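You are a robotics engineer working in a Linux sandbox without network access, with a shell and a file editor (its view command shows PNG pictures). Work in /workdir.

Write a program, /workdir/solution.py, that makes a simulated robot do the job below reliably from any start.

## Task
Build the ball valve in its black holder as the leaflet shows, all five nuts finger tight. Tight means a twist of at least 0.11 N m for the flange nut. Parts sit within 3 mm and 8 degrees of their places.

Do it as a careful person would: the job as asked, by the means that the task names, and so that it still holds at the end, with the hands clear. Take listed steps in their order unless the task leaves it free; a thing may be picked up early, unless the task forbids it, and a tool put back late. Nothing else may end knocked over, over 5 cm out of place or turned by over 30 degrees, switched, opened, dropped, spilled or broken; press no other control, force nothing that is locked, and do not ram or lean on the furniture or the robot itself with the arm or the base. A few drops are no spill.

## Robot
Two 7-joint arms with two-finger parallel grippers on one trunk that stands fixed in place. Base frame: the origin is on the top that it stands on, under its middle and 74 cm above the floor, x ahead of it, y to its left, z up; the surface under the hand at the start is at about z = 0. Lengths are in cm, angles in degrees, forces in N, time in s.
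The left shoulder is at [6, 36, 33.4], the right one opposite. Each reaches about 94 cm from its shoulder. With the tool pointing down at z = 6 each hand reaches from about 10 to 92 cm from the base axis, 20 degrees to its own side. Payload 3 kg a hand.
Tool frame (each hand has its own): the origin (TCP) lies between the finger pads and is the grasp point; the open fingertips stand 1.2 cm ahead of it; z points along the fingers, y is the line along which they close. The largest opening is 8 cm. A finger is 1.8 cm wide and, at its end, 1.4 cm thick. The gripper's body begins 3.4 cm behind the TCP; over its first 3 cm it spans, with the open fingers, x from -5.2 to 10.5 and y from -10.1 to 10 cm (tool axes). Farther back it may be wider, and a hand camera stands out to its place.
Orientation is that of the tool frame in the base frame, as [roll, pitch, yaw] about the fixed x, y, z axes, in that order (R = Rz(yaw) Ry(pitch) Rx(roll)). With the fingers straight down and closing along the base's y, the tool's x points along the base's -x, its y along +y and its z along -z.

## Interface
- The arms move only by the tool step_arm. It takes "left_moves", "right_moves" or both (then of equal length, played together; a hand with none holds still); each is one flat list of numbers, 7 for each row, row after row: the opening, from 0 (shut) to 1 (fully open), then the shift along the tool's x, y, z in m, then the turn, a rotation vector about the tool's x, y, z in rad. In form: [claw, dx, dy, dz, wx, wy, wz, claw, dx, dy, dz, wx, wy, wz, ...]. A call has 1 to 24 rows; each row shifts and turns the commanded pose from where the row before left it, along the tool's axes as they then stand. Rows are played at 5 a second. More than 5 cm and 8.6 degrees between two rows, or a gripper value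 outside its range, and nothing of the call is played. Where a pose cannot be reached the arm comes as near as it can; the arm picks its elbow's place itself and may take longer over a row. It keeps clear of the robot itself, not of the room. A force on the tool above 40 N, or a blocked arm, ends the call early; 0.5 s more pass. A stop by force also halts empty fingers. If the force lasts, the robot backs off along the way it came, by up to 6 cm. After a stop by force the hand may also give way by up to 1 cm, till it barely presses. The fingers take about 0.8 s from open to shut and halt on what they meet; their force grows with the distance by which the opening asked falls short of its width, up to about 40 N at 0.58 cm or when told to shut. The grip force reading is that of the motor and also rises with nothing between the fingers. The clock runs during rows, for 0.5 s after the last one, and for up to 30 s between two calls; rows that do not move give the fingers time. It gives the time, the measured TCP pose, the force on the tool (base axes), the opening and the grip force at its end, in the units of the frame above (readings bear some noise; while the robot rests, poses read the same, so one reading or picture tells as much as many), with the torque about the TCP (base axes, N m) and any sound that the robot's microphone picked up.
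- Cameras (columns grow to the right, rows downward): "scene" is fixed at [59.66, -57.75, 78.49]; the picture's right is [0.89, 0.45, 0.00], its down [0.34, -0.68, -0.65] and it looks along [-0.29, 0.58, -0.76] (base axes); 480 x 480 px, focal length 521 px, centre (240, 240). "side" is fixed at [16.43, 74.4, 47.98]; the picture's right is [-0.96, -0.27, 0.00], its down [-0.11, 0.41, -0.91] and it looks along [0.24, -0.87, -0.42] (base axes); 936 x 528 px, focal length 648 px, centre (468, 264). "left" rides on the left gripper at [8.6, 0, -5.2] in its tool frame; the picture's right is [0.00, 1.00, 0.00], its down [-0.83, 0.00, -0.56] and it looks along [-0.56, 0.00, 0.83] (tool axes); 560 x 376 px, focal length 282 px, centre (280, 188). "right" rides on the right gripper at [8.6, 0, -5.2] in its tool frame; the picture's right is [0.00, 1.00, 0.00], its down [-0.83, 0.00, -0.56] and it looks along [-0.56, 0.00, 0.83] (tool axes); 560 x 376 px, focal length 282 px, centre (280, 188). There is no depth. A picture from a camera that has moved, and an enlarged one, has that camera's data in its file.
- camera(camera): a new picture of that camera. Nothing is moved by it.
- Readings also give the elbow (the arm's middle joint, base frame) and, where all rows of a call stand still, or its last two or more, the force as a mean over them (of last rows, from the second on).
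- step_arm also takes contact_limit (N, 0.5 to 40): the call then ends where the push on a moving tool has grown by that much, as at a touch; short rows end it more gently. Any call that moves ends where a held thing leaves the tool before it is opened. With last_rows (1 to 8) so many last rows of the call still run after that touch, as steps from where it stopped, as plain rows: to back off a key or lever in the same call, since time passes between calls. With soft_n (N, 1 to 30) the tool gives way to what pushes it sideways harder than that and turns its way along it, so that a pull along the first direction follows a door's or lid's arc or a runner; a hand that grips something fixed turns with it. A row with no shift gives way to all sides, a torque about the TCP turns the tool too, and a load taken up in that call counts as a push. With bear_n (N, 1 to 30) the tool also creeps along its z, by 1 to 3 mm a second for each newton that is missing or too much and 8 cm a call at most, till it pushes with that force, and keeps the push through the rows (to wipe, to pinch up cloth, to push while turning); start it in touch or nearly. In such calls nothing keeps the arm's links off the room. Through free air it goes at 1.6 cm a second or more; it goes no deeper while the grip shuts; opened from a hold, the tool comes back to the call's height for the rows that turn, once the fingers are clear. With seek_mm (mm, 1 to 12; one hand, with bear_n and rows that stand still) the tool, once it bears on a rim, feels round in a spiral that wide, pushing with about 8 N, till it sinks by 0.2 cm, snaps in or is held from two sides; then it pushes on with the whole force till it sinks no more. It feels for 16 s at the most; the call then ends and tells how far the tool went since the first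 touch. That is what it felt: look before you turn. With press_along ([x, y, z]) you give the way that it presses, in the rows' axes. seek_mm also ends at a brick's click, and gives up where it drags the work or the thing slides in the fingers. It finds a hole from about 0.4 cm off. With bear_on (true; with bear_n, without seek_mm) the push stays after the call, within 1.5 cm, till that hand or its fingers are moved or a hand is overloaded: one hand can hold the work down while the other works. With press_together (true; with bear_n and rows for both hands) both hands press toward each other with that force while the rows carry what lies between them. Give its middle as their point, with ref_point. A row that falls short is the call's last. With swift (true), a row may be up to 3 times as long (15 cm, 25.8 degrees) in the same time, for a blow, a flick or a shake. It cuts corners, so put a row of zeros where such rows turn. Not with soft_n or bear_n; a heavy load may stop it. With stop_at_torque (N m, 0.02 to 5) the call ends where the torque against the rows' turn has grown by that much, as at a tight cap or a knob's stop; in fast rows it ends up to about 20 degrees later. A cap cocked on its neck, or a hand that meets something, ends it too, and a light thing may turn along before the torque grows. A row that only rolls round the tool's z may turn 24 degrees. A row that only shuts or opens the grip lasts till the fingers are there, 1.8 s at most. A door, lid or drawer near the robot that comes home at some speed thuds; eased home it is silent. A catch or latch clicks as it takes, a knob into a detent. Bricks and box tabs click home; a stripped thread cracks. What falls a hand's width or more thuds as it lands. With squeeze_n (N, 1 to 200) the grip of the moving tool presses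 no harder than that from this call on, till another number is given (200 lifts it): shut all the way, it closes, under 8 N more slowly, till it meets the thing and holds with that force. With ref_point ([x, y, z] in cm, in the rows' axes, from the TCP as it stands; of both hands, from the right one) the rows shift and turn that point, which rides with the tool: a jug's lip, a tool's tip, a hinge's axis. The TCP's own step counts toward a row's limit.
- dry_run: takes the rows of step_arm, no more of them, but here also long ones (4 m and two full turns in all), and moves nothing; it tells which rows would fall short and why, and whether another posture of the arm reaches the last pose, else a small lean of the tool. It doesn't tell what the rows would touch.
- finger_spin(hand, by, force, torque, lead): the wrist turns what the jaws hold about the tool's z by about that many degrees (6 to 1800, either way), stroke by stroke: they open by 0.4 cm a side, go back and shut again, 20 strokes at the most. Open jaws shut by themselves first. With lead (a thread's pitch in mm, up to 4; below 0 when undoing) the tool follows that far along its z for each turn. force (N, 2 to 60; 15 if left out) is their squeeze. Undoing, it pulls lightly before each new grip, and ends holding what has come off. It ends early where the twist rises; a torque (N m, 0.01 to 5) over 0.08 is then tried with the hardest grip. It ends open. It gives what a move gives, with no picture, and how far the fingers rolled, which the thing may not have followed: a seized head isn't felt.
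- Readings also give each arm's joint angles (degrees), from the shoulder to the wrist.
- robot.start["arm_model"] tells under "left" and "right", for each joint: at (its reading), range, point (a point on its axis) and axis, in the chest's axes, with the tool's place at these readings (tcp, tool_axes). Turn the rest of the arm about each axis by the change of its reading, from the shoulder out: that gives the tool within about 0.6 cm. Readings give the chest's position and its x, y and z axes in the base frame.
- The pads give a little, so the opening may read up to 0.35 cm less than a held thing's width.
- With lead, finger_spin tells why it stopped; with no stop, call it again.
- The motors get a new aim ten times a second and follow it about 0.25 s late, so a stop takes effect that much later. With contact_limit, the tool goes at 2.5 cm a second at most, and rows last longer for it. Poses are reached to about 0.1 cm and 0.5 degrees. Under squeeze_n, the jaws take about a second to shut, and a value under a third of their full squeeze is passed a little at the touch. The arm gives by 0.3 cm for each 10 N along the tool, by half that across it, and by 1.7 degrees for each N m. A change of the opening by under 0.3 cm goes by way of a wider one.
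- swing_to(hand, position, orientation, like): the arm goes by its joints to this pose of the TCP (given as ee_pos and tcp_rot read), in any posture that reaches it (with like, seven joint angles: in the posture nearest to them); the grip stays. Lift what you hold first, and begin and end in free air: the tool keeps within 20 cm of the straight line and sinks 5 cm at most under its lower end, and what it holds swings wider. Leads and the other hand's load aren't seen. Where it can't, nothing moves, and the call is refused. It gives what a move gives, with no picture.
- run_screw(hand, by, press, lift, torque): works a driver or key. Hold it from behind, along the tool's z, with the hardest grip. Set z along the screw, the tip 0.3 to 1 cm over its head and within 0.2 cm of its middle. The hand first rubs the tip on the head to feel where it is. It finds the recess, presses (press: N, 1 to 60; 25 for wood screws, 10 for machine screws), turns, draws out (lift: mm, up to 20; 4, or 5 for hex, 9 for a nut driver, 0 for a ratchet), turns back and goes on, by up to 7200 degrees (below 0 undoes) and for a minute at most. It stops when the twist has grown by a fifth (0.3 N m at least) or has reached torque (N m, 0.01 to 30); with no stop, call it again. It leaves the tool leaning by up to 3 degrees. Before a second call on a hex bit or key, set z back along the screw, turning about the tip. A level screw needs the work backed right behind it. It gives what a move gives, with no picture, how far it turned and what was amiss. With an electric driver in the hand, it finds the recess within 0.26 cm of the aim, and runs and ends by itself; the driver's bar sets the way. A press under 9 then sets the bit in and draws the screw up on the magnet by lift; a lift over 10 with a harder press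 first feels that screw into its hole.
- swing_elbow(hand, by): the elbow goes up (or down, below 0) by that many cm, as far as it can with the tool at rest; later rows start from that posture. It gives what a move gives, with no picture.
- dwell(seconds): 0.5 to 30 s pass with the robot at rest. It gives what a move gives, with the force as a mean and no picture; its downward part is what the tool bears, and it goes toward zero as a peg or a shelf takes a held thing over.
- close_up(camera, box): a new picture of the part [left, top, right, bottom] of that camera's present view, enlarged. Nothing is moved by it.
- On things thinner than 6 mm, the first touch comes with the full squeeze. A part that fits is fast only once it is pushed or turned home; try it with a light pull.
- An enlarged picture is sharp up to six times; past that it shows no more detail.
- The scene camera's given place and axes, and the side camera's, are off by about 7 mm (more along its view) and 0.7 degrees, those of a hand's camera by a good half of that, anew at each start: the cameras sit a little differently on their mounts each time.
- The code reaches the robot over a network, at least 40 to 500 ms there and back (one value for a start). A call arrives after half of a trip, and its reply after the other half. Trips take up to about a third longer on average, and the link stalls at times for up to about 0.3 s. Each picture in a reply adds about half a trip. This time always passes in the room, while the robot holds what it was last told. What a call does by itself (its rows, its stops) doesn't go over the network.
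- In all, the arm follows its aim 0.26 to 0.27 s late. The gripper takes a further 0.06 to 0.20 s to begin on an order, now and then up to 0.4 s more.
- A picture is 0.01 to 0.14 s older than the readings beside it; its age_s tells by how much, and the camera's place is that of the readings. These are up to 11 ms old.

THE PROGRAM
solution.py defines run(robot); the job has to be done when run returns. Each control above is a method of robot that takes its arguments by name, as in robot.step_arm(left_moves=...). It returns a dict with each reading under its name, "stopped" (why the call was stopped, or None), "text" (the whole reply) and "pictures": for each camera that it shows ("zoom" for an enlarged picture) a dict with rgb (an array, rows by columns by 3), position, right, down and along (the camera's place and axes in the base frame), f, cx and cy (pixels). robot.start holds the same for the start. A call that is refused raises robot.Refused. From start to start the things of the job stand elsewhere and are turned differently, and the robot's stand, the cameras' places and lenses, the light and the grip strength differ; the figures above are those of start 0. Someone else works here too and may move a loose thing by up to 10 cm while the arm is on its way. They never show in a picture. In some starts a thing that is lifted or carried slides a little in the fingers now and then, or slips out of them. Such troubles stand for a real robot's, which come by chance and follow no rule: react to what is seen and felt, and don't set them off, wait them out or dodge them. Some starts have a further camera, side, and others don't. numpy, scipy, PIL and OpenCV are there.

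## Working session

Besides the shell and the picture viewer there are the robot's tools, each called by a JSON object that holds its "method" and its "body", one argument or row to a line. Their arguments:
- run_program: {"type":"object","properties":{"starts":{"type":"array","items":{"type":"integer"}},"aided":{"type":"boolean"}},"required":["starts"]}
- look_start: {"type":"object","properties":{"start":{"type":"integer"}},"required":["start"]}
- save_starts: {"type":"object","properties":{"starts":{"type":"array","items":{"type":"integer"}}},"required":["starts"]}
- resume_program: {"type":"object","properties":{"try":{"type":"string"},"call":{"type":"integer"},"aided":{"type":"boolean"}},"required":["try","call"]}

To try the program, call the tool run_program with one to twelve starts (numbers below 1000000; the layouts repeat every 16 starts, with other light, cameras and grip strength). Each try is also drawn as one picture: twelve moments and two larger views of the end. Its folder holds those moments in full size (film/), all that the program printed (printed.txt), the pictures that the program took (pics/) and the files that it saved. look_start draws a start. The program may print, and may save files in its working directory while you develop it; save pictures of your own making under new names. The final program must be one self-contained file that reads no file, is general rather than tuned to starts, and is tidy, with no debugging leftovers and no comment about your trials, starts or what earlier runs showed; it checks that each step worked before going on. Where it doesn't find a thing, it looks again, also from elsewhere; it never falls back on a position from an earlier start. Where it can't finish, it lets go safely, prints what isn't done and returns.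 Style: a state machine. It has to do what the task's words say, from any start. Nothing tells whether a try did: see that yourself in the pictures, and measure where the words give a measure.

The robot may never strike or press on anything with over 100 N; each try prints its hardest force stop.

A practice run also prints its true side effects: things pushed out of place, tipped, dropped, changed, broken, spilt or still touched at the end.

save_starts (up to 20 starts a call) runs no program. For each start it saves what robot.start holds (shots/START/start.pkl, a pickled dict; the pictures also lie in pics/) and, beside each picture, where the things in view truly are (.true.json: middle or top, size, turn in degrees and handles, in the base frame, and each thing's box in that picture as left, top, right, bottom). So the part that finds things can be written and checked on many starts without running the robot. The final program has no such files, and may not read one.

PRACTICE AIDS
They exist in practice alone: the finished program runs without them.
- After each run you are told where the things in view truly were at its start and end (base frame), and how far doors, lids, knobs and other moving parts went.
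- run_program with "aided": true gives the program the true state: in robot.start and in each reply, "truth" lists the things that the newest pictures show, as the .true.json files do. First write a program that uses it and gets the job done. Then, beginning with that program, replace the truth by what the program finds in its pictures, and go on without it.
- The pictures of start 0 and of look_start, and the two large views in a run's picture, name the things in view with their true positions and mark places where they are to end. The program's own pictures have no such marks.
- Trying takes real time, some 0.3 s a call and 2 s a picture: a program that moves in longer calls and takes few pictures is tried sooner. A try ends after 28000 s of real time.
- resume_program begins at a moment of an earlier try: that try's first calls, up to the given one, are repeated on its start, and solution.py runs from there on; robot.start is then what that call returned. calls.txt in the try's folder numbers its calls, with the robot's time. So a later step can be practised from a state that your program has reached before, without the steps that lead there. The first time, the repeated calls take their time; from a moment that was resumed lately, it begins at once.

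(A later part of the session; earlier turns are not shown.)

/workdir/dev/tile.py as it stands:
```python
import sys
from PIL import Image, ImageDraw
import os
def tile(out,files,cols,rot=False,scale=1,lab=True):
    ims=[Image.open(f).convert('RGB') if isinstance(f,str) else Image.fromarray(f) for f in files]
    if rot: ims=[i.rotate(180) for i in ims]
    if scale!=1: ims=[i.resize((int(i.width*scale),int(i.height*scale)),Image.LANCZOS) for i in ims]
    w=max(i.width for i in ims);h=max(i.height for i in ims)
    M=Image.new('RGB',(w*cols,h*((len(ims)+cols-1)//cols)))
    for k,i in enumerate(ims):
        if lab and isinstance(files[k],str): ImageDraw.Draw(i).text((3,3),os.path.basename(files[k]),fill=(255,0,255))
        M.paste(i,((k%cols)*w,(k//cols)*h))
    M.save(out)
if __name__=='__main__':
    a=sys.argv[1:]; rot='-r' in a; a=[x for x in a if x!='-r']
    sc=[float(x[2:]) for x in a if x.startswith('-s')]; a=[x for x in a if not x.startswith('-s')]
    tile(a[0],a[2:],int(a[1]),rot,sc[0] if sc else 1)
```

{"method": "run_program", "body": {
  "starts": [0],
  "aided": true
}}

```text
start 0: the program ran to its end; ended at 88 s after 66 calls; force stops 0; side effects: none; picture: runs/004_start0/film.png
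truly, at the start (base frame, cm): valve seat middle [29.5, 17.5, 2.7], turned -90.0 degrees; valve seat middle [29.5, 24.0, 2.7], turned -90.0 degrees; valve ball middle [22.2, 5.1, 5.8], turned 38.0 degrees; thrust washer middle [37.0, 17.5, 1.8], turned -90.0 degrees; bonnet gasket middle [41.9, 25.3, 1.5], turned -91.0 degrees; valve bonnet middle [9.1, -20.8, 1.6], turned -77.0 degrees; packing ring middle [45.0, 2.1, 0.4], turned -151.0 degrees; gland bush middle [16.8, -23.5, 0.6], turned -166.0 degrees; valve lever middle [36.1, -20.2, 1.6], turned -101.0 degrees; steel washer middle [43.5, 17.5, 1.7], turned -90.0 degrees; flange nut middle [18.3, -0.9, 0.6], turned -80.0 degrees; flange nut middle [35.0, -9.3, 0.6], turned 123.0 degrees; flange nut middle [62.0, -22.3, 0.6], turned -164.0 degrees; flange nut middle [44.1, -5.6, 0.6], turned -36.0 degrees; flange nut middle [39.2, -35.1, 1.4], turned -19.0 degrees; leaflet middle [62.1, 5.6, 13.3], turned -96.0 degrees
truly, at the end (base frame, cm): valve seat middle [29.5, 17.5, 2.7], turned -90.0 degrees; valve seat middle [29.5, 24.0, 2.7], turned -90.0 degrees; valve ball middle [22.2, 5.1, 5.8], turned 38.0 degrees; thrust washer middle [37.0, 17.5, 1.8], turned -90.0 degrees; bonnet gasket middle [41.9, 25.3, 1.5], turned -91.0 degrees; valve bonnet middle [9.1, -20.8, 1.6], turned -77.0 degrees; packing ring middle [45.0, 2.1, 0.4], turned -151.0 degrees; gland bush middle [16.8, -23.5, 0.6], turned -166.0 degrees; valve lever middle [36.1, -20.2, 1.6], turned -101.0 degrees; steel washer middle [43.5, 17.5, 1.7], turned -90.0 degrees; flange nut middle [18.3, -0.9, 0.6], turned -80.0 degrees; flange nut middle [35.0, -9.3, 0.6], turned 123.0 degrees; flange nut middle [62.0, -22.3, 0.6], turned -164.0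 degrees; flange nut middle [44.1, -5.6, 0.6], turned -36.0 degrees; flange nut middle [39.2, -35.1, 1.4], turned -19.0 degrees; ball valve housing middle [36.0, 1.0, 5.0], turned -90.0 degrees
01, 0.0, 33.4]
chest axes: [[1.0, 0.0, 0.0], [0.0, 1.0, 0.0], [0.0, 0.0, 1.0]]
time: 75.1
left_ee_pos: [36.06, 39.96, 30.01]
left_tcp_rot: [179.5, 0.2, -179.9]
left_contact_force: [-0.4, -0.8, -0.2]
left_wrist_torque: [0.03, -0.02, 0.0]
left_opening: 7.96
left_grasp_force: 0.1
left_joint angles: [2.9, -45.1, -10.0, 162.9, -8.6, 61.9, -0.1]
left_elbow: [-10.53, 38.38, 61.66]
right_ee_pos: [30.65, -14.76, 13.41]
right_tcp_rot: [-179.6, -0.2, 177.0]
right_contact_force: [0.5, -0.5, 0.3]
right_wrist_torque: [0.04, 0.02, -0.01]
right_opening: 8.0
right_grasp_force: 0.0
right_joint angles: [-29.6, -76.0, 87.3, 161.9, 82.5, 77.7, -7.9]
right_elbow: [-16.31, -13.73, 41.54]
right hand out of reach, approached as far as the arm can: row 8 (row 8: the arm would meet the robot's body; short by 1.1 cm and 6.0 degrees)
right joints allow a turn about the tool's z of: [10.0, -200.0]
chest position: [0.01, 0.0, 33.4]
chest axes: [[1.0, 0.0, 0.0], [0.0, 1.0, 0.0], [0.0, 0.0, 1.0]]
time: 83.7
left_ee_pos: [12.79, -14.49, 15.15]
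left_tcp_rot: [179.9, 10.0, 60.1]
left_contact_force: [-0.3, 1.1, -0.5]
left_wrist_torque: [-0.01, -0.01, 0.02]
left_opening: 7.96
left_grasp_force: 0.0
left_joint angles: [60.8, 9.2, 20.6, 141.0, 7.9, 22.7, -46.0]
left_elbow: [9.86, 23.37, 63.42]
right_ee_pos: [35.71, -40.18, 30.01]
right_tcp_rot: [179.7, 0.1, 179.8]
right_contact_force: [0.1, 0.6, 0.2]
right_wrist_torque: [0.02, -0.03, 0.01]
right_opening: 8.0
right_grasp_force: 0.0
right_joint angles: [-57.9, -62.7, 45.4, 160.1, 40.7, 77.5, -43.4]
right_elbow: [-2.54, -11.11, 53.32]
left joints allow a turn about the tool's z of: [210.0, 0.0]
chest position: [0.01, 0.0, 33.4]
chest axes: [[1.0, -0.0001, 0.0], [0.0001, 1.0, 0.0], [0.0, 0.0, 1.0]]
time: 87.6
left_ee_pos: [18.59, -12.89, 11.73]
left_tcp_rot: [-179.9, 24.8, 80.2]
left_contact_force: [-0.7, -0.1, -0.5]
left_wrist_torque: [0.02, -0.01, 0.01]
left_opening: 7.96
left_grasp_force: 0.0
left_joint angles: [64.8, 14.9, 17.5, 141.2, 72.2, 3.7, -90.5]
left_elbow: [10.42, 20.48, 61.67]
right_ee_pos: [35.73, -40.18, 29.98]
right_tcp_rot: [179.7, 0.1, 179.8]
right_contact_force: [1.3, -0.5, 0.5]
right_wrist_torque: [-0.01, -0.02, -0.02]
right_opening: 8.0
right_grasp_force: 0.0
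right_joint angles: [-57.9, -62.6, 45.4, 160.2, 40.7, 77.4, -43.4]
right_elbow: [-2.79, -11.43, 53.14]
left joints allow a turn about the tool's z of: [240.0, -210.0]
chest position: [0.01, -0.01, 33.4]
chest axes: [[1.0, -0.0001, 0.0], [0.0001, 1.0, 0.0], [0.0, 0.0, 1.0]]
```

```bash
cd /workdir; R=$(ls -d runs/* | tail -1); grep -v "force\|torque\|chest\|opening" $R/printed.txt | cut -c1-400;  python3 dev/tile.py v/a.png 3 -r $R/fing_open.png $R/fing_25.png $R/bush.png $R/nut.png $R/bonnet.png $R/bush2.png
```

```text
left 0 [40.25, 0.93, 18.9] [-180.0, -33.9, 179.8] [18.7, 17.5, 20.6, 118.2, 15.6, 73.0, 31.5] []
left 1 [30.9, 1.03, 18.63] [180.0, -0.3, -179.6] [26.9, -6.5, 28.2, 149.9, 5.6, 36.1, 50.7] []
left 2 [36.11, 0.58, 19.51] [179.9, -19.8, 99.8] [26.4, 7.4, 26.6, 129.6, -13.8, 62.4, -18.5] []
left 3 [34.97, 0.08, 21.27] [-179.6, -25.1, 39.9] [28.4, -1.7, 29.8, 139.9, -31.8, 50.4, -59.5] []
left 4 [27.1, -7.68, 19.13] [179.8, -29.9, 120.0] [35.8, 19.5, 29.5, 115.0, -6.5, 78.0, 9.5] []
left 5 [48.5, 14.65, 29.86] [-179.9, -29.8, 179.9] [12.0, 6.5, 10.4, 113.4, 10.0, 88.0, 19.8] []
left 6 [36.64, 2.62, 19.37] [179.6, -25.1, -109.8] [22.4, -4.8, 21.5, 148.8, 47.2, 34.7, 74.7] []
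left 7 [38.17, -3.8, 18.55] [159.0, -18.7, -152.7] [26.5, 20.4, 22.1, 113.7, 4.5, 72.7, 70.5] []
right 0 [40.12, 1.01, 18.87] [180.0, -33.9, 180.0] [26.6, 18.6, 14.1, 115.8, 17.8, 73.5, 31.8] []
right 1 [31.02, 1.06, 18.63] [-179.7, -0.3, 179.8] [35.9, -3.1, 20.2, 146.5, 2.0, 36.8, 54.7] []
right 2 [36.16, 1.38, 19.43] [-179.9, -19.6, -99.8] [34.1, 9.6, 20.3, 126.4, -13.1, 63.0, -17.7] []
right 3 [34.91, 1.89, 21.35] [-179.9, -25.1, -40.1] [35.5, 0.9, 24.1, 136.7, -32.7, 51.8, -57.7] []
right 4 [47.93, -2.31, 19.14] [179.9, -30.4, -119.7] [33.3, 25.2, 9.8, 103.3, -12.7, 81.6, -11.8] []
right 5 [48.5, 14.62, 29.85] [-179.9, -29.8, 179.8] [37.7, 37.6, 8.7, 68.5, 15.6, 95.5, 44.4] []
right 6 [36.58, -0.59, 19.24] [-179.8, -25.3, 110.1] [38.4, -2.3, 7.5, 146.8, 46.2, 32.7, 76.9] []
right 7 [34.61, -4.14, 18.52] [158.6, -18.5, 167.0] [38.4, -6.3, 4.6, 152.1, 50.2, 36.4, 17.6] []
time: 72.6
left_ee_pos: [36.07, 39.96, 30.01]
left_tcp_rot: [179.5, 0.2, -179.9]
left_joint angles: [2.9, -45.1, -10.0, 162.8, -8.6, 61.9, -0.1]
left_elbow: [-10.53, 38.38, 61.66]
right_ee_pos: [25.64, -21.15, 19.37]
right_tcp_rot: [-179.8, 0.3, 122.3]
right_joint angles: [-19.6, -98.8, 73.5, 173.7, 74.1, 100.4, 44.1]
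right_elbow: [-21.06, -17.87, 31.17]
right hand out of reach, approached as far as the arm can: row 8 (row 8: joint 2, 4 at its end (1 is at the shoulder); short by 1.0 cm and 4.0 degrees)
right joints allow a turn about the tool's z of: [70.0, -250.0]
time: 75.1
left_ee_pos: [36.06, 39.96, 30.01]
left_tcp_rot: [179.5, 0.2, -179.9]
left_joint angles: [2.9, -45.1, -10.0, 162.9, -8.6, 61.9, -0.1]
left_elbow: [-10.53, 38.38, 61.66]
right_ee_pos: [30.65, -14.76, 13.41]
right_tcp_rot: [-179.6, -0.2, 177.0]
right_joint angles: [-29.6, -76.0, 87.3, 161.9, 82.5, 77.7, -7.9]
right_elbow: [-16.31, -13.73, 41.54]
right hand out of reach, approached as far as the arm can: row 8 (row 8: the arm would meet the robot's body; short by 1.1 cm and 6.0 degrees)
right joints allow a turn about the tool's z of: [10.0, -200.0]
time: 83.7
left_ee_pos: [12.79, -14.49, 15.15]
left_tcp_rot: [179.9, 10.0, 60.1]
left_joint angles: [60.8, 9.2, 20.6, 141.0, 7.9, 22.7, -46.0]
left_elbow: [9.86, 23.37, 63.42]
right_ee_pos: [35.71, -40.18, 30.01]
right_tcp_rot: [179.7, 0.1, 179.8]
right_joint angles: [-57.9, -62.7, 45.4, 160.1, 40.7, 77.5, -43.4]
right_elbow: [-2.54, -11.11, 53.32]
left joints allow a turn about the tool's z of: [210.0, 0.0]
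time: 87.6
left_ee_pos: [18.59, -12.89, 11.73]
left_tcp_rot: [-179.9, 24.8, 80.2]
left_joint angles: [64.8, 14.9, 17.5, 141.2, 72.2, 3.7, -90.5]
left_elbow: [10.42, 20.48, 61.67]
right_ee_pos: [35.73, -40.18, 29.98]
right_tcp_rot: [179.7, 0.1, 179.8]
right_joint angles: [-57.9, -62.6, 45.4, 160.2, 40.7, 77.4, -43.4]
right_elbow: [-2.79, -11.43, 53.14]
left joints allow a turn about the tool's z of: [240.0, -210.0]
```

View /workdir/v/a.png

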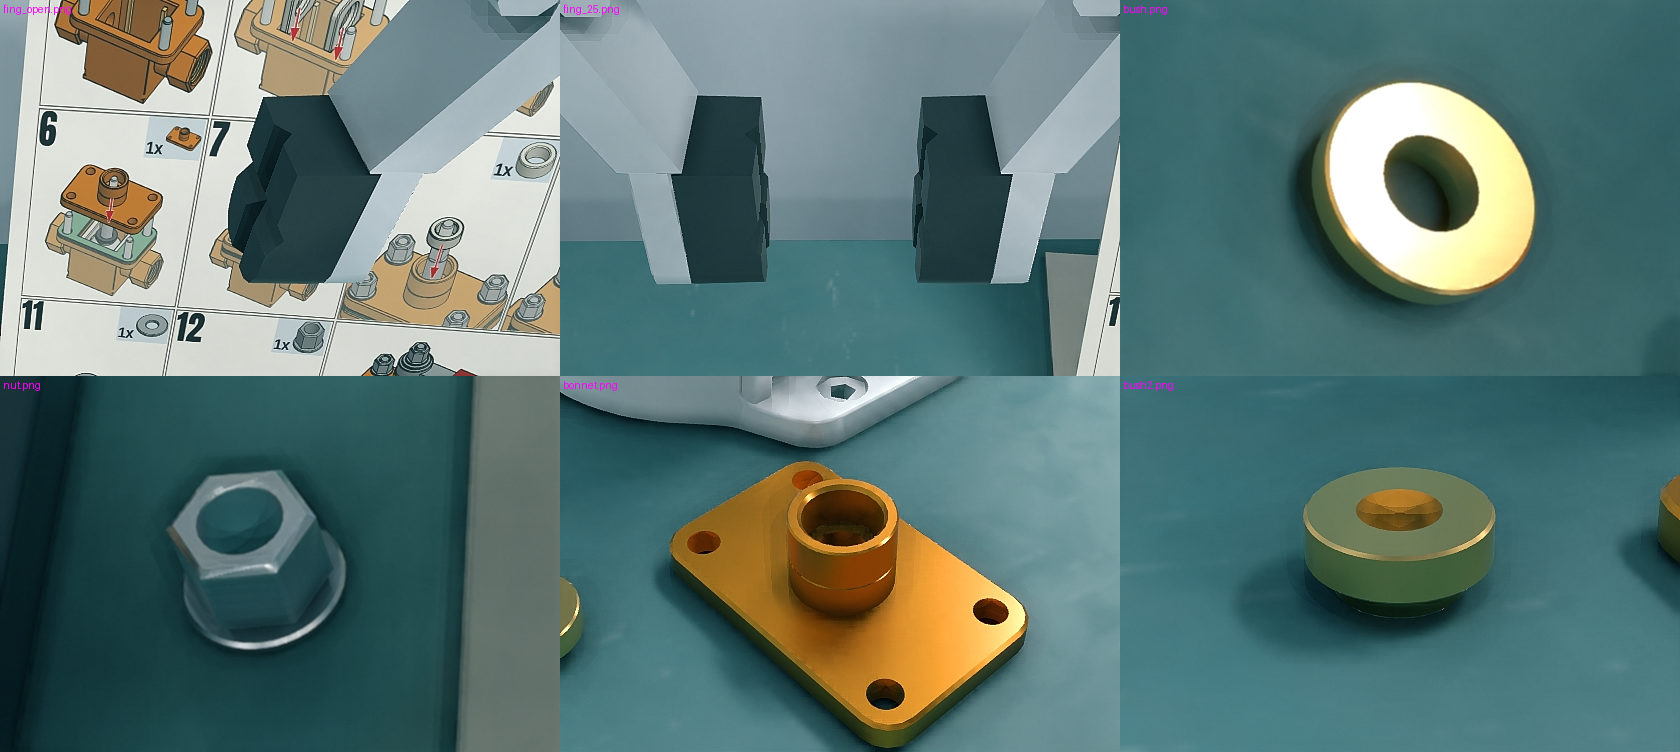

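```bash
cd /workdir; mkdir -p src; cat > src/a_head.py <<'E'
"""Assemble the ball valve in its holder with two arms.

Lengths are in cm and angles in degrees.  Poses are 4 x 4 matrices in the base frame.
"""
import itertools
from dataclasses import dataclass, field

import cv2
import numpy as np
from scipy import ndimage
from scipy.spatial.transform import Rotation

# ---------------------------------------------------------------- geometry

X, Y, Z = np.eye(3)


def unit(v):
    v = np.asarray(v, float)
    return v / np.maximum(np.linalg.norm(v, axis=-1, keepdims=True), 1e-12)


def frame(origin=(0, 0, 0), rotation=None):
    pose = np.eye(4)
    pose[:3, 3] = origin
    if rotation is not None:
        pose[:3, :3] = rotation
    return pose


def shift(x=0.0, y=0.0, z=0.0):
    return frame((x, y, z))


def turn(axis, degrees):
    return frame(rotation=cv2.Rodrigues(unit(axis) * np.radians(degrees))[0])


def inverse(pose):
    return frame(-pose[:3, :3].T @ pose[:3, 3], pose[:3, :3].T)


def apply(pose, points):
    return np.asarray(points, float) @ pose[:3, :3].T + pose[:3, 3]


def rotvec(rotation):
    return Rotation.from_matrix(rotation[:3, :3]).as_rotvec()


def angle_of(rotation):
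    return np.degrees(np.arccos(np.clip((np.trace(rotation[:3, :3]) - 1) / 2, -1, 1)))


def angle_between(a, b):
    return np.degrees(np.arccos(np.clip(unit(a) @ unit(b), -1, 1)))


def yaw_of(pose):
    return np.degrees(np.arctan2(pose[1, 0], pose[0, 0]))


def tilt_of(pose):
    return angle_between(pose[:3, 2], Z)


def wrap(degrees, period=360.0):
    return (degrees + period / 2) % period - period / 2


def distance(a, b):
    return float(np.linalg.norm(a[:3, 3] - b[:3, 3]))


def align(a, b):
    """The shortest turn that takes direction a to direction b."""
    axis = np.cross(a, b)
    if np.linalg.norm(axis) < 1e-9:
        axis = np.cross(a, X if abs(a[0]) < 0.9 else Y)
    return turn(axis, angle_between(a, b))


def nudged(pose, step):
    """The pose shifted by step[:3] and turned about its origin by step[3:] (rad), in base axes."""
    return frame(pose[:3, 3] + step[:3], cv2.Rodrigues(np.array(step[3:], float))[0] @ pose[:3, :3])


def between(a, b, share):
    return nudged(a, share * np.r_[b[:3, 3] - a[:3, 3], rotvec(b[:3, :3] @ a[:3, :3].T)])


E
cat > src/b_shapes.py <<'E'
# ---------------------------------------------------------------- shapes


class Outline:
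    """A convex polygon grown by a radius: a circle, a rounded rectangle or a hexagon."""

    def __init__(self, corners, radius=0.0):
        self.corners = np.array(corners, float).reshape(-1, 2)
        self.radius = radius
        sides = np.roll(self.corners, -1, axis=0) - self.corners
        self.normals = unit(sides[:, ::-1] * [1, -1])

    def depth(self, xy):
        """How far points lie inside; negative outside."""
        if len(self.corners) == 1:
            return self.radius - np.hypot(xy[..., 0] - self.corners[0, 0], xy[..., 1] - self.corners[0, 1])
        beyond = xy @ self.normals.T - (self.corners * self.normals).sum(1)
        if self.radius == 0:
            return -beyond.max(-1)
        return self.radius - np.linalg.norm(np.maximum(beyond, 0), axis=-1) - np.minimum(beyond.max(-1), 0)

    def sample(self, spacing):
        """Points along the outline and their outward normals."""
        if len(self.corners) == 1:
            angles = np.linspace(0, 2 * np.pi, 4 * max(4, round(1.57 * self.radius / spacing)), endpoint=False)
            normals = np.c_[np.cos(angles), np.sin(angles)]
            return self.corners + self.radius * normals, normals
        points, normals = [], []
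        for a, b, n, n_next in zip(self.corners, np.roll(self.corners, -1, axis=0),
                                   self.normals, np.roll(self.normals, -1, axis=0)):
            count = max(2, round(np.linalg.norm(b - a) / spacing))
            for share in (np.arange(count) + 0.5) / count:
                points.append(a + share * (b - a) + self.radius * n)
                normals.append(n)
            count = round(1.57 * self.radius / spacing)
            for share in (np.arange(count) + 0.5) / max(count, 1):
                normals.append(unit(n + share * (n_next - n)))
                points.append(b + self.radius * normals[-1])
        return np.array(points), np.array(normals)

    def ridges(self, eye):
        """Where the upright edges of its prism stand as seen from the eye, and their normals."""
        if self.radius == 0:
            return self.corners, unit(self.normals + np.roll(self.normals, 1, axis=0))
        points, normals = [], []
        for side in (1, -1):
            sight = self.corners - eye
            reach = np.maximum(np.linalg.norm(sight, axis=1), self.radius + 1e-6)
            bearing = np.arctan2(sight[:, 0] * 0 + np.cross(np.r_[sight[0], 0], np.c_[sight, reach * 0])[:, 2], sight @ sight[0])
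            k = np.argmax(side * bearing)
            angle = np.arctan2(sight[k, 1], sight[k, 0]) + side * (np.pi / 2 + np.arcsin(self.radius / reach[k]))
            normals.append([np.cos(angle), np.sin(angle)])
            points.append(self.corners[k] + self.radius * np.array(normals[-1]))
        return np.array(points), np.array(normals)


def circle(diameter, x=0.0, y=0.0):
    return Outline([x, y], diameter / 2)


def rectangle(length, width, radius=0.0, x=0.0, y=0.0):
    a, b = length / 2 - radius, width / 2 - radius
    return Outline(np.array([[a, -b], [a, b], [-a, b], [-a, -b]]) + [x, y], radius)


def hexagon(flats):
    angles = np.radians(np.arange(6) * 60)
    return Outline(np.c_[np.cos(angles), np.sin(angles)] * flats / np.sqrt(3))


@dataclass
class Slab:
    """An outline drawn out from z = low to z = high, less its holes.

    edges names those that show in a picture: t(op), b(ottom), s(ides) and h(oles).
    """
    outline: Outline
    low: float
    high: float
    holes: tuple = ()
    edges: str = "tbsh"
    pose: np.ndarray = field(default_factory=lambda: np.eye(4))

    def depth(self, points):
        local = apply(inverse(self.pose), points)
        depth = np.minimum(local[..., 2] - self.low, self.high - local[..., 2])
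        depth = np.minimum(depth, self.outline.depth(local[..., :2]))
        for hole in self.holes:
            depth = np.minimum(depth, -hole.depth(local[..., :2]))
        return depth

    def hides(self, points, eye):
        """Which of the points this slab hides from the eye."""
        back = inverse(self.pose)
        start = apply(back, points)
        ray = unit(apply(back, eye) - start)
        slope = np.where(np.abs(ray[:, 2]) < 1e-6, 1e-6, ray[:, 2])
        limits = (np.array([[self.low + 0.02], [self.high - 0.02]]) - start[:, 2]) / slope
        middle = self.outline.corners.mean(0)
        size = np.linalg.norm(self.outline.corners[0] - middle) + self.outline.radius
        level = np.maximum((ray[:, :2] ** 2).sum(1), 1e-6)
        nearest = ((middle - start[:, :2]) * ray[:, :2]).sum(1) / level
        near = np.maximum(np.maximum(limits.min(0), nearest - size / np.sqrt(level)), 0.03)
        far = np.minimum(limits.max(0), nearest + size / np.sqrt(level))
        hidden = far > near
        steps = near[hidden, None] + (far - near)[hidden, None] * np.linspace(0, 1, 15)
        xy = start[hidden, None, :2] + steps[..., None] * ray[hidden, None, :2]
        inside = self.outline.depth(xy) > 0.015
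        for hole in self.holes:
            inside &= hole.depth(xy) < -0.015
        hidden[hidden] = inside.any(1)
        return hidden

    def rims(self, spacing):
        """Points, tangents, side normals and face normals of the level edges."""
        found = []
        outlines = [(self.outline, 1, "t" in self.edges, "b" in self.edges)]
        outlines += [(hole, -1, "h" in self.edges, "h" in self.edges and "b" in self.edges) for hole in self.holes]
        for outline, outward, top, bottom in outlines:
            xy, normals = outline.sample(spacing)
            zeros = np.zeros(len(xy))
            for shown, z, face in ((top, self.high, 1), (bottom, self.low, -1)):
                if shown:
                    found.append(np.stack([np.c_[xy, zeros + z], np.c_[-normals[:, 1], normals[:, 0], zeros],
                                           np.c_[outward * normals, zeros], np.outer(zeros + face, Z)]))
        return self._placed(found)

    def uprights(self, eye, spacing):
        """The same for the upright edges, which depend on where the eye is."""
        found = []
        if "s" in self.edges:
            count = max(1, round((self.high - self.low) / spacing))
            heights = self.low + (np.arange(count) + 0.5) / count * (self.high - self.low)
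            local_eye = apply(inverse(self.pose), eye)[:2]
            if self.outline.depth(local_eye) < 0:
                for xy, normal in zip(*self.outline.ridges(local_eye)):
                    found.append(np.array([[[*xy, z], Z, [*normal, 0], unit([*(local_eye - xy), 0])]
                                           for z in heights]).transpose(1, 0, 2))
        return self._placed(found)

    def _placed(self, found):
        edges = np.concatenate(found + [np.zeros((4, 0, 3))], axis=1) @ self.pose[:3, :3].T
        edges[0] += self.pose[:3, 3]
        return edges


class Shape:
    """A rigid body made of slabs."""

    def __init__(self, slabs, spacing=0.15):
        self.slabs = slabs
        self.spacing = spacing
        self.rims = np.concatenate([slab.rims(spacing) for slab in slabs], axis=1)

    def depth(self, points):
        return np.max([slab.depth(points) for slab in self.slabs], axis=0)

    def hides(self, points, eye):
        return np.any([slab.hides(points, eye) for slab in self.slabs], axis=0)

    def contours(self, eye):
        return [slab.uprights(eye, self.spacing) for slab in self.slabs]

    def edges(self, eye):
        """Points and tangents of the edges that show from the eye, all in the body's frame."""
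        points, tangents, sides, faces = np.concatenate([self.rims] + self.contours(eye), axis=1)
        sight = eye - points
        facing = ((sight * sides).sum(1) > 0) | ((sight * faces).sum(1) > 0)
        points, tangents = points[facing], tangents[facing]
        shown = ~self.hides(points, eye)
        return points[shown], tangents[shown]


E
cat > src/d_vision.py <<'E'
# ---------------------------------------------------------------- pictures and edge fitting


class View:
    """A picture, its camera's pose and the bodies that may hide things in it."""

    def __init__(self, picture, mount=None, blockers=()):
        self.rgb = np.ascontiguousarray(picture["rgb"])
        self.f = picture["f"]
        self.centre = np.array([picture["cx"], picture["cy"]]) - 0.5
        axes = np.column_stack([picture["right"], picture["down"], picture["along"]])
        self.reported = frame(picture["position"], Rotation.from_matrix(axes).as_matrix())
        self.pose = self.reported if mount is None else self.reported @ mount
        self.blockers = list(blockers)
        self.size = np.array(self.rgb.shape[1::-1])
        self._gradients = {}

    @property
    def eye(self):
        return self.pose[:3, 3]

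    def project(self, points):
        local = (np.asarray(points, float) - self.eye) @ self.pose[:3, :3]
        return local[..., :2] / np.maximum(local[..., 2:], 1e-3) * self.f + self.centre

    def ray(self, pixels):
        xy = (np.asarray(pixels, float) - self.centre) / self.f
        return np.concatenate([xy, np.ones_like(xy[..., :1])], axis=-1) @ self.pose[:3, :3].T

    def on_level(self, pixels, z):
        ray = self.ray(pixels)
        return self.eye + ray * (z - self.eye[2]) / np.minimum(ray[..., 2:], -1e-3)

    def scale(self, point):
        """Pixels to the cm at a point."""
        return self.f / max((point - self.eye) @ self.pose[:3, 2], 1.0)

    def shows(self, points, margin=3):
        pixels = self.project(points)
        shown = ((pixels > margin) & (pixels < self.size - 1 - margin)).all(-1)
        for shape, pose in self.blockers:
            back = inverse(pose)
            shown &= ~shape.hides(apply(back, points), apply(back, self.eye))
        return shown

    def gradients(self, blur):
        if blur not in self._gradients:
            image = cv2.GaussianBlur(np.sqrt(self.rgb.astype(np.float32) + 8) * 20, (0, 0), blur)
            self._gradients[blur] = [cv2.Sobel(image, cv2.CV_32F, *order) * (blur / 8) for order in ((1, 0), (0, 1))]
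        return self._gradients[blur]

    def edge_strength(self, pixels, normals, blur):
        """The contrast across the normals at these pixels (n, k, 2), less that along them."""
        gx, gy = (cv2.remap(g, pixels.astype(np.float32), None, cv2.INTER_LINEAR) for g in self.gradients(blur))
        nx, ny = normals[:, 0, None, None], normals[:, 1, None, None]
        across = ((gx * nx + gy * ny) ** 2).sum(-1)
        along = ((gy * nx - gx * ny) ** 2).sum(-1)
        return np.sqrt(np.maximum(across - 3 * along, 0))

    def model_edges(self, shape, pose):
        """The shape's edge points that show here, their pixels and their normals in the picture."""
        points, tangents = shape.edges(apply(inverse(pose), self.eye))
        points, tangents = apply(pose, points), tangents @ pose[:3, :3].T
        shown = self.shows(points)
        points, tangents = points[shown], tangents[shown]
        pixels = self.project(points)
        direction = unit(self.project(points + 0.01 * tangents) - pixels)
        return points, pixels, direction[:, ::-1] * [1, -1]

    def match(self, pixels, normals, reach):
        """For each model edge, the offset of the likeliest picture edge within reach, and its weight."""
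        blur = 1.0 if reach < 8 else 1.6
        offsets = np.linspace(-reach, reach, 2 * int(np.ceil(reach / blur * 1.5)) + 1)
        strength = self.edge_strength(pixels[:, None] + offsets[:, None] * normals[:, None], normals, blur)
        before, here, after = strength[:, :-2], strength[:, 1:-1], strength[:, 2:]
        worth = here / (here + 6) * (here > before) * (here >= after) * (here > 0.8)
        best = np.argmax(worth * np.exp(-(offsets[1:-1] / reach) ** 2), axis=1)
        rows = np.arange(len(pixels))
        a, b, c = before[rows, best], here[rows, best], after[rows, best]
        fine = np.clip((c - a) / (2 * np.maximum(2 * b - a - c, 1e-6)), -0.5, 0.5)
        return offsets[best + 1] + fine * (offsets[1] - offsets[0]), worth[rows, best]

    def sensitivity(self, points, normals):
        """How many pixels each edge moves along its normal per cm that its point moves."""
        local = (points - self.eye) @ self.pose[:3, :3]
        inward = -(normals * local[:, :2]).sum(1) / local[:, 2]
        return np.c_[normals, inward] * (self.f / local[:, 2:]) @ self.pose[:3, :3].T


E
cat > dev/vis.py <<'E'
import sys,pickle,glob,os,time
_src=''.join(open(f).read() for f in sorted(glob.glob('/workdir/src/*.py')))
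open('/workdir/dev/_all.py','w').write(_src)
exec(compile(_src,'/workdir/dev/_all.py','exec'))
sys.path.insert(0,'/workdir/dev')
from tile import tile
np.set_printoptions(precision=3,suppress=True,linewidth=170)
def load(f,mount=None):
    p=pickle.load(open(f,'rb')); v=View(p,mount); v.raw=p; v.name=f; return v
def draw(v,items,k=1,crop=None):
    im=cv2.resize(v.rgb,None,fx=k,fy=k,interpolation=cv2.INTER_CUBIC)
    for sh,T in items:
        P,px,n=v.model_edges(sh,T)
        for q in px: cv2.circle(im,tuple(np.round(((q+.5)*k-.5)*8).astype(int)),6,(255,0,255),-1,cv2.LINE_AA,3)
    return im
E
cat > dev/cal1.py <<'E'
exec(open('/workdir/dev/vis.py').read())
from scipy.optimize import least_squares
names='pl pw pz sx sy sd fl fw fr fz ol ow ux uy ud uz'.split()
d0=dict(pl=15.4,pw=9.6,pz=1.2,sx=6.6,sy=3.7,sd=.95,fl=9,fw=5.6,fr=.8,fz=6.3,ol=4.8,ow=4.2,ux=3.4,uy=1.85,ud=.8,uz=8.7)
Q=[(1,1),(1,-1),(-1,1),(-1,-1)]
def mk(d):
    return Shape([Slab(rectangle(d['pl'],d['pw']),0,d['pz'],edges='t'),
      *[Slab(circle(d['sd'],a*d['sx'],b*d['sy']),d['pz']-.05,d['pz']+.03,edges='t') for a,b in Q],
      Slab(rectangle(d['fl'],d['fw'],d['fr']),d['fz']-.7,d['fz'],(rectangle(d['ol'],d['ow']),),edges='th'),
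      Slab(rectangle(5.8,5.2),1.2,d['fz']-.5,edges=''),Slab(hexagon(3.2),-5.9,5.9,edges='',pose=shift(z=3.8)@turn(Y,90)),
      *[Slab(circle(d['ud'],a*d['ux'],b*d['uy']),d['fz'],d['uz'],edges='s') for a,b in Q]],.25)
R='runs/004_start0/'
V={h:[load(R+'c_%s%d.pkl'%(h,i)) for i in range(8)] for h in('left','right')}
T=shift(36,1,0)@turn(Z,-90)
d=dict(d0); M={h:np.eye(4) for h in V}
def solve(reach,free):
    global T
    sh=mk(d); J=[];r=[];w=[]
    for hi,h in enumerate(V):
        for v in V[h]:
            v.pose=v.reported@M[h]
            P,px,n=v.model_edges(sh,T); off,ww=v.match(px,n,reach); S=v.sensitivity(P,n)
            j=np.zeros((len(P),18+len(names)))
            j[:,:3]=S; j[:,3:6]=np.cross(P-T[:3,3],S)
            j[:,6+6*hi:9+6*hi]=-S@v.pose[:3,:3]; j[:,9+6*hi:12+6*hi]=-np.cross(P-v.eye,S)@v.pose[:3,:3]
            if free:
                L=apply(inverse(T),P); from scipy.spatial import cKDTree
                eye=apply(inverse(T),v.eye)
                A=np.concatenate([sh.rims]+sh.contours(eye),1)[0]; idx=cKDTree(A).query(L)[1]
                for k,nm in enumerate(names):
                    s2=SH2[nm]; Bq=np.concatenate([s2.rims]+s2.contours(eye),1)[0]
                    if len(Bq)==len(A): j[:,18+k]=(((Bq-A)[idx]/1e-5)@T[:3,:3].T*S).sum(1)
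            J.append(j);r.append(off);w.append(ww)
    J=np.vstack(J);r=np.concatenate(r);w=np.concatenate(w)
    pr=np.r_[[1,1,1e-3,1e-5,1e-5,.1],[.5]*3,[.01]*3,[.5]*3,[.01]*3,[.3]*len(names)]
    x=np.zeros(J.shape[1])
    for it in range(6):
        e=r-J@x; W=w/(1+(e/(reach/4))**2)
        x=np.linalg.solve(J.T@(J*W[:,None])+np.diag(1/pr**2),J.T@(W*r))
    T=nudged(T,x[:6])
    for hi,h in enumerate(V): M[h]=M[h]@nudged(np.eye(4),x[6+6*hi:12+6*hi])
    for k,nm in enumerate(names): d[nm]+=x[18+k]
    return np.median(np.abs(e[w>0]))
for reach,free in [(25,0),(20,0),(15,0),(12,1),(8,1),(6,1),(4,1),(3,1),(3,1),(3,1)]:
    if free: SH2={nm:mk({**d,nm:d[nm]+1e-5}) for nm in names}
    print(reach,round(solve(reach,free),2),end=' | ')
print(); print(T[:3,3],yaw_of(T)); print({k:round(float(x),3) for k,x in d.items()})
for h in V: print(h,M[h][:3,3],np.degrees(rotvec(M[h])))
pickle.dump(M,open('dev/mount0.pkl','wb'))
for h in V:
    for v in V[h]:
        v.pose=v.reported@M[h]
        P,px,n=v.model_edges(mk(d),T); off,ww=v.match(px,n,3)
        print(np.linalg.lstsq(n*ww[:,None],off*ww,rcond=None)[0]/v.scale(T[:3,3])*10,end=' ')
    print()
tile('v/a.png',[draw(v,[(mk(d),T)],1.5) for v in (V['left'][1],V['right'][2])],2,rot=True)
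E
time python3 dev/cal1.py
```

```text
25 2.8 | 20 2.53 | 15 2.12 | 12 0.93 | 8 0.83 | 6 0.64 | 4 0.58 | 3 0.54 | 3 0.53 | 3 0.52 | 
[36.061  1.022 -0.012] -89.8805945711591
{'pl': 15.804, 'pw': 9.794, 'pz': 1.303, 'sx': 6.803, 'sy': 3.803, 'sd': 0.966, 'fl': 8.992, 'fw': 5.582, 'fr': 0.928, 'fz': 6.234, 'ol': 4.855, 'ow': 4.317, 'ux': 3.497, 'uy': 1.899, 'ud': 0.795, 'uz': 8.7}
left [-0.046 -0.194 -0.731] [-0.179  0.16  -0.005]
right [-0.151 -0.027  0.776] [0.153 0.239 0.274]
[-0.125  0.127] [-0.049 -0.128] [0.026 0.027] [0.093 0.229] [-0.014 -0.03 ] [-0.012  0.009] [-0.003  0.081] [ 0.145 -0.165] 
[-0.098 -0.098] [0.13  0.015] [0.057 0.048] [-0.063 -0.078] [-0.098  0.123] [-0.06   0.064] [ 0.109 -0.252] [-0.035 -0.026] 
real	0m4.753s
user	0m5.541s
sys	0m0.287s
```

View /workdir/v/a.png

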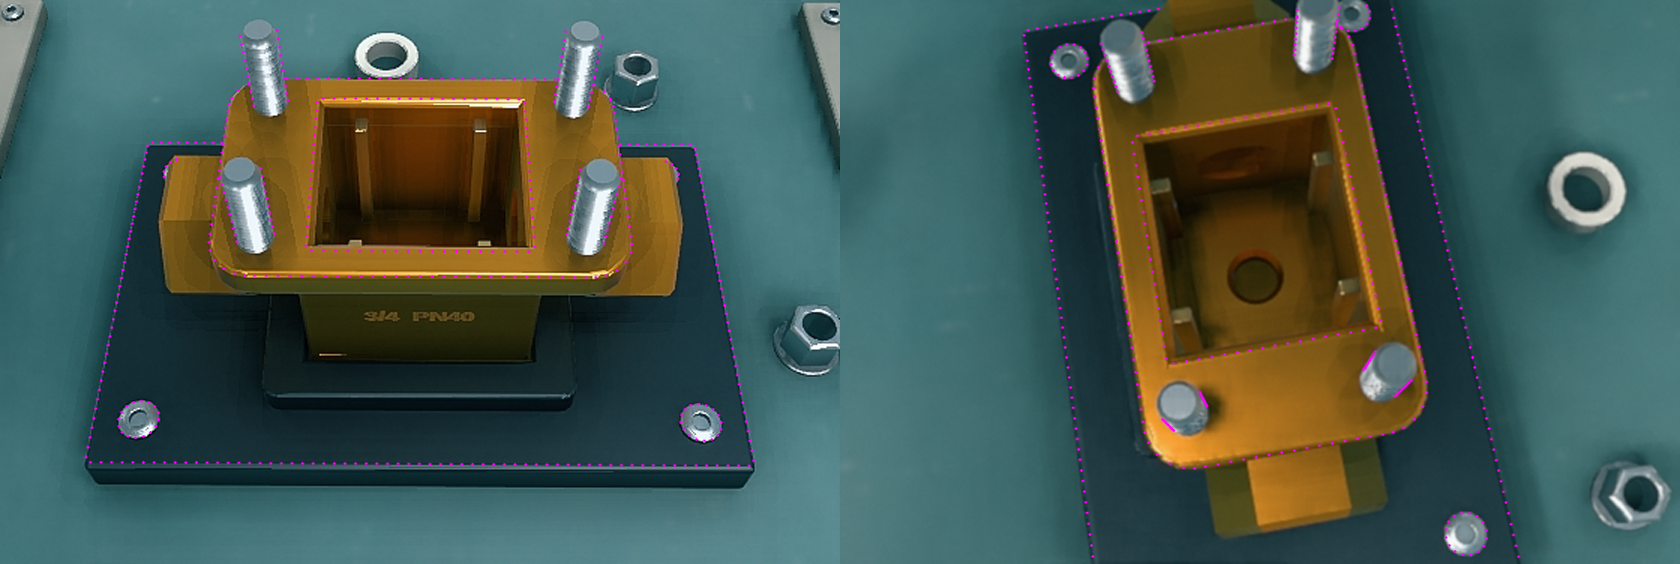

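```bash
cd /workdir
cat > src/f_kinematics.py <<'E'
# ---------------------------------------------------------------- kinematics


class Chain:
    """One arm's joints; all methods work on many postures at once."""

    EASY = np.radians([0, 0, 0, 110, 0, 70, -45])
    PULL = np.array([0.2, 0.3, 1.0, 0.2, 0.5, 0.3, 0.1])

    def __init__(self, model, chest):
        self.zero = np.radians(model["at"])
        self.low, self.high = np.radians(model["range"]).T
        self.points = apply(chest, model["point"])
        self.axes = unit(model["axis"]) @ chest[:3, :3].T
        axes = Rotation.from_matrix(np.transpose(model["tool_axes"])).as_matrix()
        self.tool = chest @ frame(model["tcp"], axes)
        self.cross = np.array([np.cross(np.eye(3), axis) for axis in self.axes])

    def forward(self, joints):
        """The tool poses, and each joint's point and axis."""
        delta = (joints - self.zero)[..., None, None]
        turns = np.eye(3) + np.sin(delta) * self.cross + (1 - np.cos(delta)) * (self.cross @ self.cross)
        moves = np.zeros(turns.shape[:2] + (4, 4))
        moves[..., :3, :3] = turns
        moves[..., :3, 3] = self.points - np.einsum("njab,jb->nja", turns, self.points)
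        moves[..., 3, 3] = 1
        for k in range(1, 7):
            moves[:, k] = moves[:, k - 1] @ moves[:, k]
        points = np.einsum("njab,jb->nja", moves[..., :3, :3], self.points) + moves[..., :3, 3]
        return moves[:, 6] @ self.tool, points, np.einsum("njab,jb->nja", moves[..., :3, :3], self.axes)

    def solve(self, goals, seeds, rounds=40, ease=0.0):
        """Postures near the seeds that reach the goals, and which of them do."""
        joints = np.array(seeds, float)
        for k in range(rounds + 1):
            tools, points, axes = self.forward(joints)
            twist = Rotation.from_matrix(goals[:, :3, :3] @ tools[:, :3, :3].transpose(0, 2, 1)).as_rotvec()
            error = np.c_[(goals[:, :3, 3] - tools[:, :3, 3]) / 30, twist]
            if k == rounds:
                return joints, np.abs(error).max(1) < 0.004
            jacobian = np.concatenate([np.cross(axes, tools[:, None, :3, 3] - points) / 30, axes], axis=2)
            mapping = jacobian @ np.linalg.inv(jacobian.transpose(0, 2, 1) @ jacobian + 0.002 * np.eye(6))
            crowding = np.maximum(self.low + 0.3 - joints, 0) - np.maximum(joints - self.high + 0.3, 0)
            wish = (ease * self.PULL * (self.EASY - joints) + 0.5 * crowding) * (k < rounds - 4)
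            step = wish + np.einsum("nja,na->nj", mapping, error - np.einsum("nja,nj->na", jacobian, wish))
            step /= np.maximum(np.abs(step).max(1, keepdims=True) / 0.5, 1)
            joints = np.clip(joints + step, self.low, self.high)

    def margin(self, joints):
        """Degrees left to the nearest joint limit."""
        return np.degrees(np.minimum(joints - self.low, self.high - joints).min(-1))

    def seeds(self, goals, elbow=0.0):
        """Elbow-up first guesses that face the goals."""
        seeds = np.tile(self.EASY, (len(goals), 1))
        sight = goals[:, :3, 3] - 21 * goals[:, :3, 2] - self.points[0]
        seeds[:, 0] = (np.arctan2(sight[:, 1], sight[:, 0]) - np.radians(elbow)) * self.axes[0, 2]
        seeds[:, 2] = np.radians(elbow) * self.axes[0, 2]
        tools, _, axes = self.forward(seeds)
        rolled = np.einsum("na,na->n", np.cross(tools[:, :3, 1], goals[:, :3, 1]), axes[:, 6])
        seeds[:, 6] += np.arctan2(rolled, np.einsum("na,na->n", tools[:, :3, 1], goals[:, :3, 1]))
        return np.clip(seeds, self.low, self.high)


E
cat > dev/exp.py <<'E'
# ---- experiment helpers
import pickle
from PIL import Image
np.set_printoptions(precision=2,suppress=True,linewidth=170)
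DOWN=np.diag([-1.,1,-1,1])
CAMT=frame((8.6,0,-5.2),np.array([[0,1,0],[-0.8267,0,-0.5627],[-0.5627,0,0.8267]]).T)
LOG=open('log.txt','w')
def log(*a): print(*a,file=LOG,flush=True)
def dn(x,y,z,yaw=0,pitch=0): return shift(x,y,z)@turn(Z,yaw)@turn(Y,pitch)@DOWN
class H:
    def __init__(s,robot,h,share):
        s.r=robot;s.h=h;s.S=share;s.claw=1.;s.n=0
        st=robot.start; s.S.update(st)
        if 'arm_model' in st: s.ch=Chain(st['arm_model'][h],shift(*st['chest position']))
        s.cmd=s.pose
    @property
    def pose(s): return frame(s.S[s.h+'_ee_pos'],Rotation.from_euler('xyz',s.S[s.h+'_tcp_rot'],degrees=True).as_matrix())
    @property
    def q(s): return np.radians(s.S[s.h+'_joint angles'])
    @property
    def force(s): return np.array(s.S[s.h+'_contact_force'])
    @property
    def opening(s): return s.S[s.h+'_opening']
    def take(s,r):
        s.S.update(r); s.last=r
        ex=[l for l in r['text'].split('\n') if not l.startswith(('time','left_','right_','chest')) and 'allow a turn' not in l]
        if ex or r['stopped']: log('   !',r['stopped'],ex)
        return r
    def rows(s,T,step=4.5,astep=8,T0=None,n=None):
        T0=s.pose if T0 is None else T0
        n=n or max(1,int(np.ceil(max(distance(T,T0)/step,angle_of(inverse(T0)@T)/astep))))
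        P=[between(T0,T,i/n) for i in range(n+1)]
        return [[s.claw,*((inverse(a)@b)[:3,3]/100),*rotvec(inverse(a)@b)] for a,b in zip(P,P[1:])]
    def play(s,rows,**kw):
        for i in range(0,len(rows),24):
            r=s.take(s.r.step_arm(**{s.h+'_moves':[float(x) for r in rows[i:i+24] for x in r]},**kw))
            if r['stopped']: break
        return r
    def go(s,T,step=4.5,astep=8,T0=None,n=None,**kw):
        r=s.play(s.rows(T,step,astep,T0,n),**kw); s.cmd=T; return r
    def grip(s,cm,n=1,**kw):
        s.claw=cm/8; return s.play([[s.claw,0,0,0,0,0,0]]*n,**kw)
    def err(s,T): return np.r_[s.pose[:3,3]-T[:3,3],np.degrees(rotvec(s.pose@inverse(T)))]
    def swing(s,T,elbow=0):
        q,ok=s.ch.solve(T[None],s.ch.seeds(T[None],elbow),ease=.2)
        try:
            s.take(s.r.swing_to(hand=s.h,position=[float(x) for x in T[:3,3]],orientation=[float(x) for x in Rotation.from_matrix(T[:3,:3]).as_euler('xyz',degrees=True)],like=[float(x) for x in np.degrees(q[0])]))
            s.cmd=T
            log('swing',s.h,ok,np.degrees(q[0]).round(),np.degrees(s.q).round(),s.err(T),s.S['time'])
            return True
        except s.r.Refused as e: log('REFUSED',s.h,ok,np.degrees(q[0]).round(),e); return False
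    def snap(s,name,Xp=None,size=None,cam=None):
        if Xp is None: r=s.r.camera(camera=cam or s.h)
        else:
            f=s.r.start['pictures'][s.h]['f'] if s.h in s.r.start.get('pictures',{}) else 282.4
            L=apply(inverse(s.pose@CAMT),Xp); u=L[:2]/L[2]*f+[280,188]; w=min(560,max(size*f/L[2],94)); hh=w*376/560
            x0=np.clip(u[0]-w/2,0,560-w); y0=np.clip(u[1]-hh/2,0,376-hh)
            r=s.r.close_up(camera=s.h,box=[int(x0),int(y0),int(x0+w),int(y0+hh)])
        p=list(r['pictures'].values())[0]; p['tool']=s.pose; p['opening']=s.opening; p['truth']=r.get('truth'); p['hand']=s.h
        p['state']={k:v for k,v in s.S.items() if k.startswith(('left_','right_'))}
        pickle.dump(p,open(name+'.pkl','wb')); Image.fromarray(p['rgb']).save(name+'.png'); return p
    def eye(s,Xp,yaw,pitch,dist):
        T=dn(0,0,0,yaw,pitch); C=T@CAMT
        T[:3,3]=np.array(Xp)-C[:3,2]*dist-C[:3,3]; return T
def hands(robot):
    S={}; return H(robot,'left',S),H(robot,'right',S)
E
cat > dev/e1.py <<'E'
def run(robot):
    L,R=hands(robot)
    R.swing(dn(36,-40,30,0))
    T=dn(36,10,25,0); L.go(T); log('go',L.err(T))
    for i in range(2): L.play([[1,0,0,0,0,0,0]]); log('zero',L.err(T))
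    L.take(robot.dwell(seconds=1)); log('dwell',L.err(T))
    for i in range(4): L.go(T); log('corr',L.err(T))
    for i in range(4): L.play([[1,0.0003,0,0,0,0,0]]); log('x.03',L.err(T))
    for i in range(3): L.play([[1,0,0,0.01,0,0,0]]); log('z1',L.err(T))
    L.go(T); L.grip(2)
    R.swing(R.eye([36,10,31],90,-56,36)); R.snap('hand_y',[34,10,32],34)
    L.go(dn(36,10,25,-90)); R.snap('hand_mx',[36,10,32],34)
    L.grip(8); L.go(dn(36,10,25,90)); R.snap('hand_px',[36,10,32],34)
    R.swing(dn(30,-50,30,0))
    for n,Xp,w,views in [('seat',[29.5,17.5,3],9,[(-90,-15),(-40,0),(0,20)]),('wash',[40,17.5,1.6],11,[(-90,-15),(-30,0),(0,30)]),('gasket',[41.9,25.3,1.6],13,[(-90,0),(0,0),(0,30)]),
         ('cup',[29.5,31,2],9,[(-90,0),(0,30)]),('ball',[22.2,5.1,5.8],19,[(-52,-25),(-142,-25),(-97,-10)]),('pack',[45,2.1,.4],6,[(-60,10),(0,30)]),('bonnet',[9.1,-20.8,1.6],13,[(-110,20),(-80,0)])]:
        for i,(yw,pt) in enumerate(views):
            if L.swing(L.eye(Xp,yw,pt,28 if n=='ball' else 22)): L.snap('%s%d'%(n,i),Xp,w)
    if L.swing(L.eye([0,0,10],-140,0,42)): L.snap('trunk')
    L.swing(dn(36,40,30,0))
    for n,Xp,w,views in [('lever',[36.1,-20.2,1.6],16,[(0,30),(60,0),(-60,0)]),('nut',[44.1,-5.6,.6],6,[(60,-10),(0,30),(100,10)])]:
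        for i,(yw,pt) in enumerate(views):
            if R.swing(R.eye(Xp,yw,pt,22)): R.snap('%s%d'%(n,i),Xp,w)
    if R.swing(R.eye([0,0,10],150,0,42)): R.snap('trunk2')
E
cat > dev/mk.sh <<'E'
cd /workdir; cat src/*.py dev/exp.py $1 > solution.py
E
sh dev/mk.sh dev/e1.py
```

```text
(no output)
```

{"method": "run_program", "body": {
  "starts": [0],
  "aided": true
}}

```text
start 0: the program ran to its end; ended at 126 s after 77 calls; force stops 0; side effects: none; picture: runs/005_start0/film.png
truly, at the start (base frame, cm): valve seat middle [29.5, 17.5, 2.7], turned -90.0 degrees; valve seat middle [29.5, 24.0, 2.7], turned -90.0 degrees; valve ball middle [22.2, 5.1, 5.8], turned 38.0 degrees; thrust washer middle [37.0, 17.5, 1.8], turned -90.0 degrees; bonnet gasket middle [41.9, 25.3, 1.5], turned -91.0 degrees; valve bonnet middle [9.1, -20.8, 1.6], turned -77.0 degrees; packing ring middle [45.0, 2.1, 0.4], turned -151.0 degrees; gland bush middle [16.8, -23.5, 0.6], turned -166.0 degrees; valve lever middle [36.1, -20.2, 1.6], turned -101.0 degrees; steel washer middle [43.5, 17.5, 1.7], turned -90.0 degrees; flange nut middle [18.3, -0.9, 0.6], turned -80.0 degrees; flange nut middle [35.0, -9.3, 0.6], turned 123.0 degrees; flange nut middle [62.0, -22.3, 0.6], turned -164.0 degrees; flange nut middle [44.1, -5.6, 0.6], turned -36.0 degrees; flange nut middle [39.2, -35.1, 1.4], turned -19.0 degrees; leaflet middle [62.1, 5.6, 13.3], turned -96.0 degrees
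truly, at the end (base frame, cm): valve seat middle [29.5, 17.5, 2.7], turned -90.0 degrees; valve seat middle [29.5, 24.0, 2.7], turned -90.0 degrees; valve ball middle [22.2, 5.1, 5.8], turned 38.0 degrees; thrust washer middle [37.0, 17.5, 1.8], turned -90.0 degrees; bonnet gasket middle [41.9, 25.3, 1.5], turned -91.0 degrees; valve bonnet middle [9.1, -20.8, 1.6], turned -77.0 degrees; packing ring middle [45.0, 2.1, 0.4], turned -151.0 degrees; gland bush middle [16.8, -23.5, 0.6], turned -166.0 degrees; valve lever middle [36.1, -20.2, 1.6], turned -101.0 degrees; steel washer middle [43.5, 17.5, 1.7], turned -90.0 degrees; flange nut middle [18.3, -0.9, 0.6], turned -80.0 degrees; flange nut middle [35.0, -9.3, 0.6], turned 123.0 degrees; flange nut middle [62.0, -22.3, 0.6], turned -164.0 degrees; flange nut middle [44.1, -5.6, 0.6], turned -36.0 degrees; flange nut middle [39.2, -35.1, 1.4], turned -19.0 degrees; ball valve housing middle [36.0, 1.0, 5.0], turned -90.0 degrees
```

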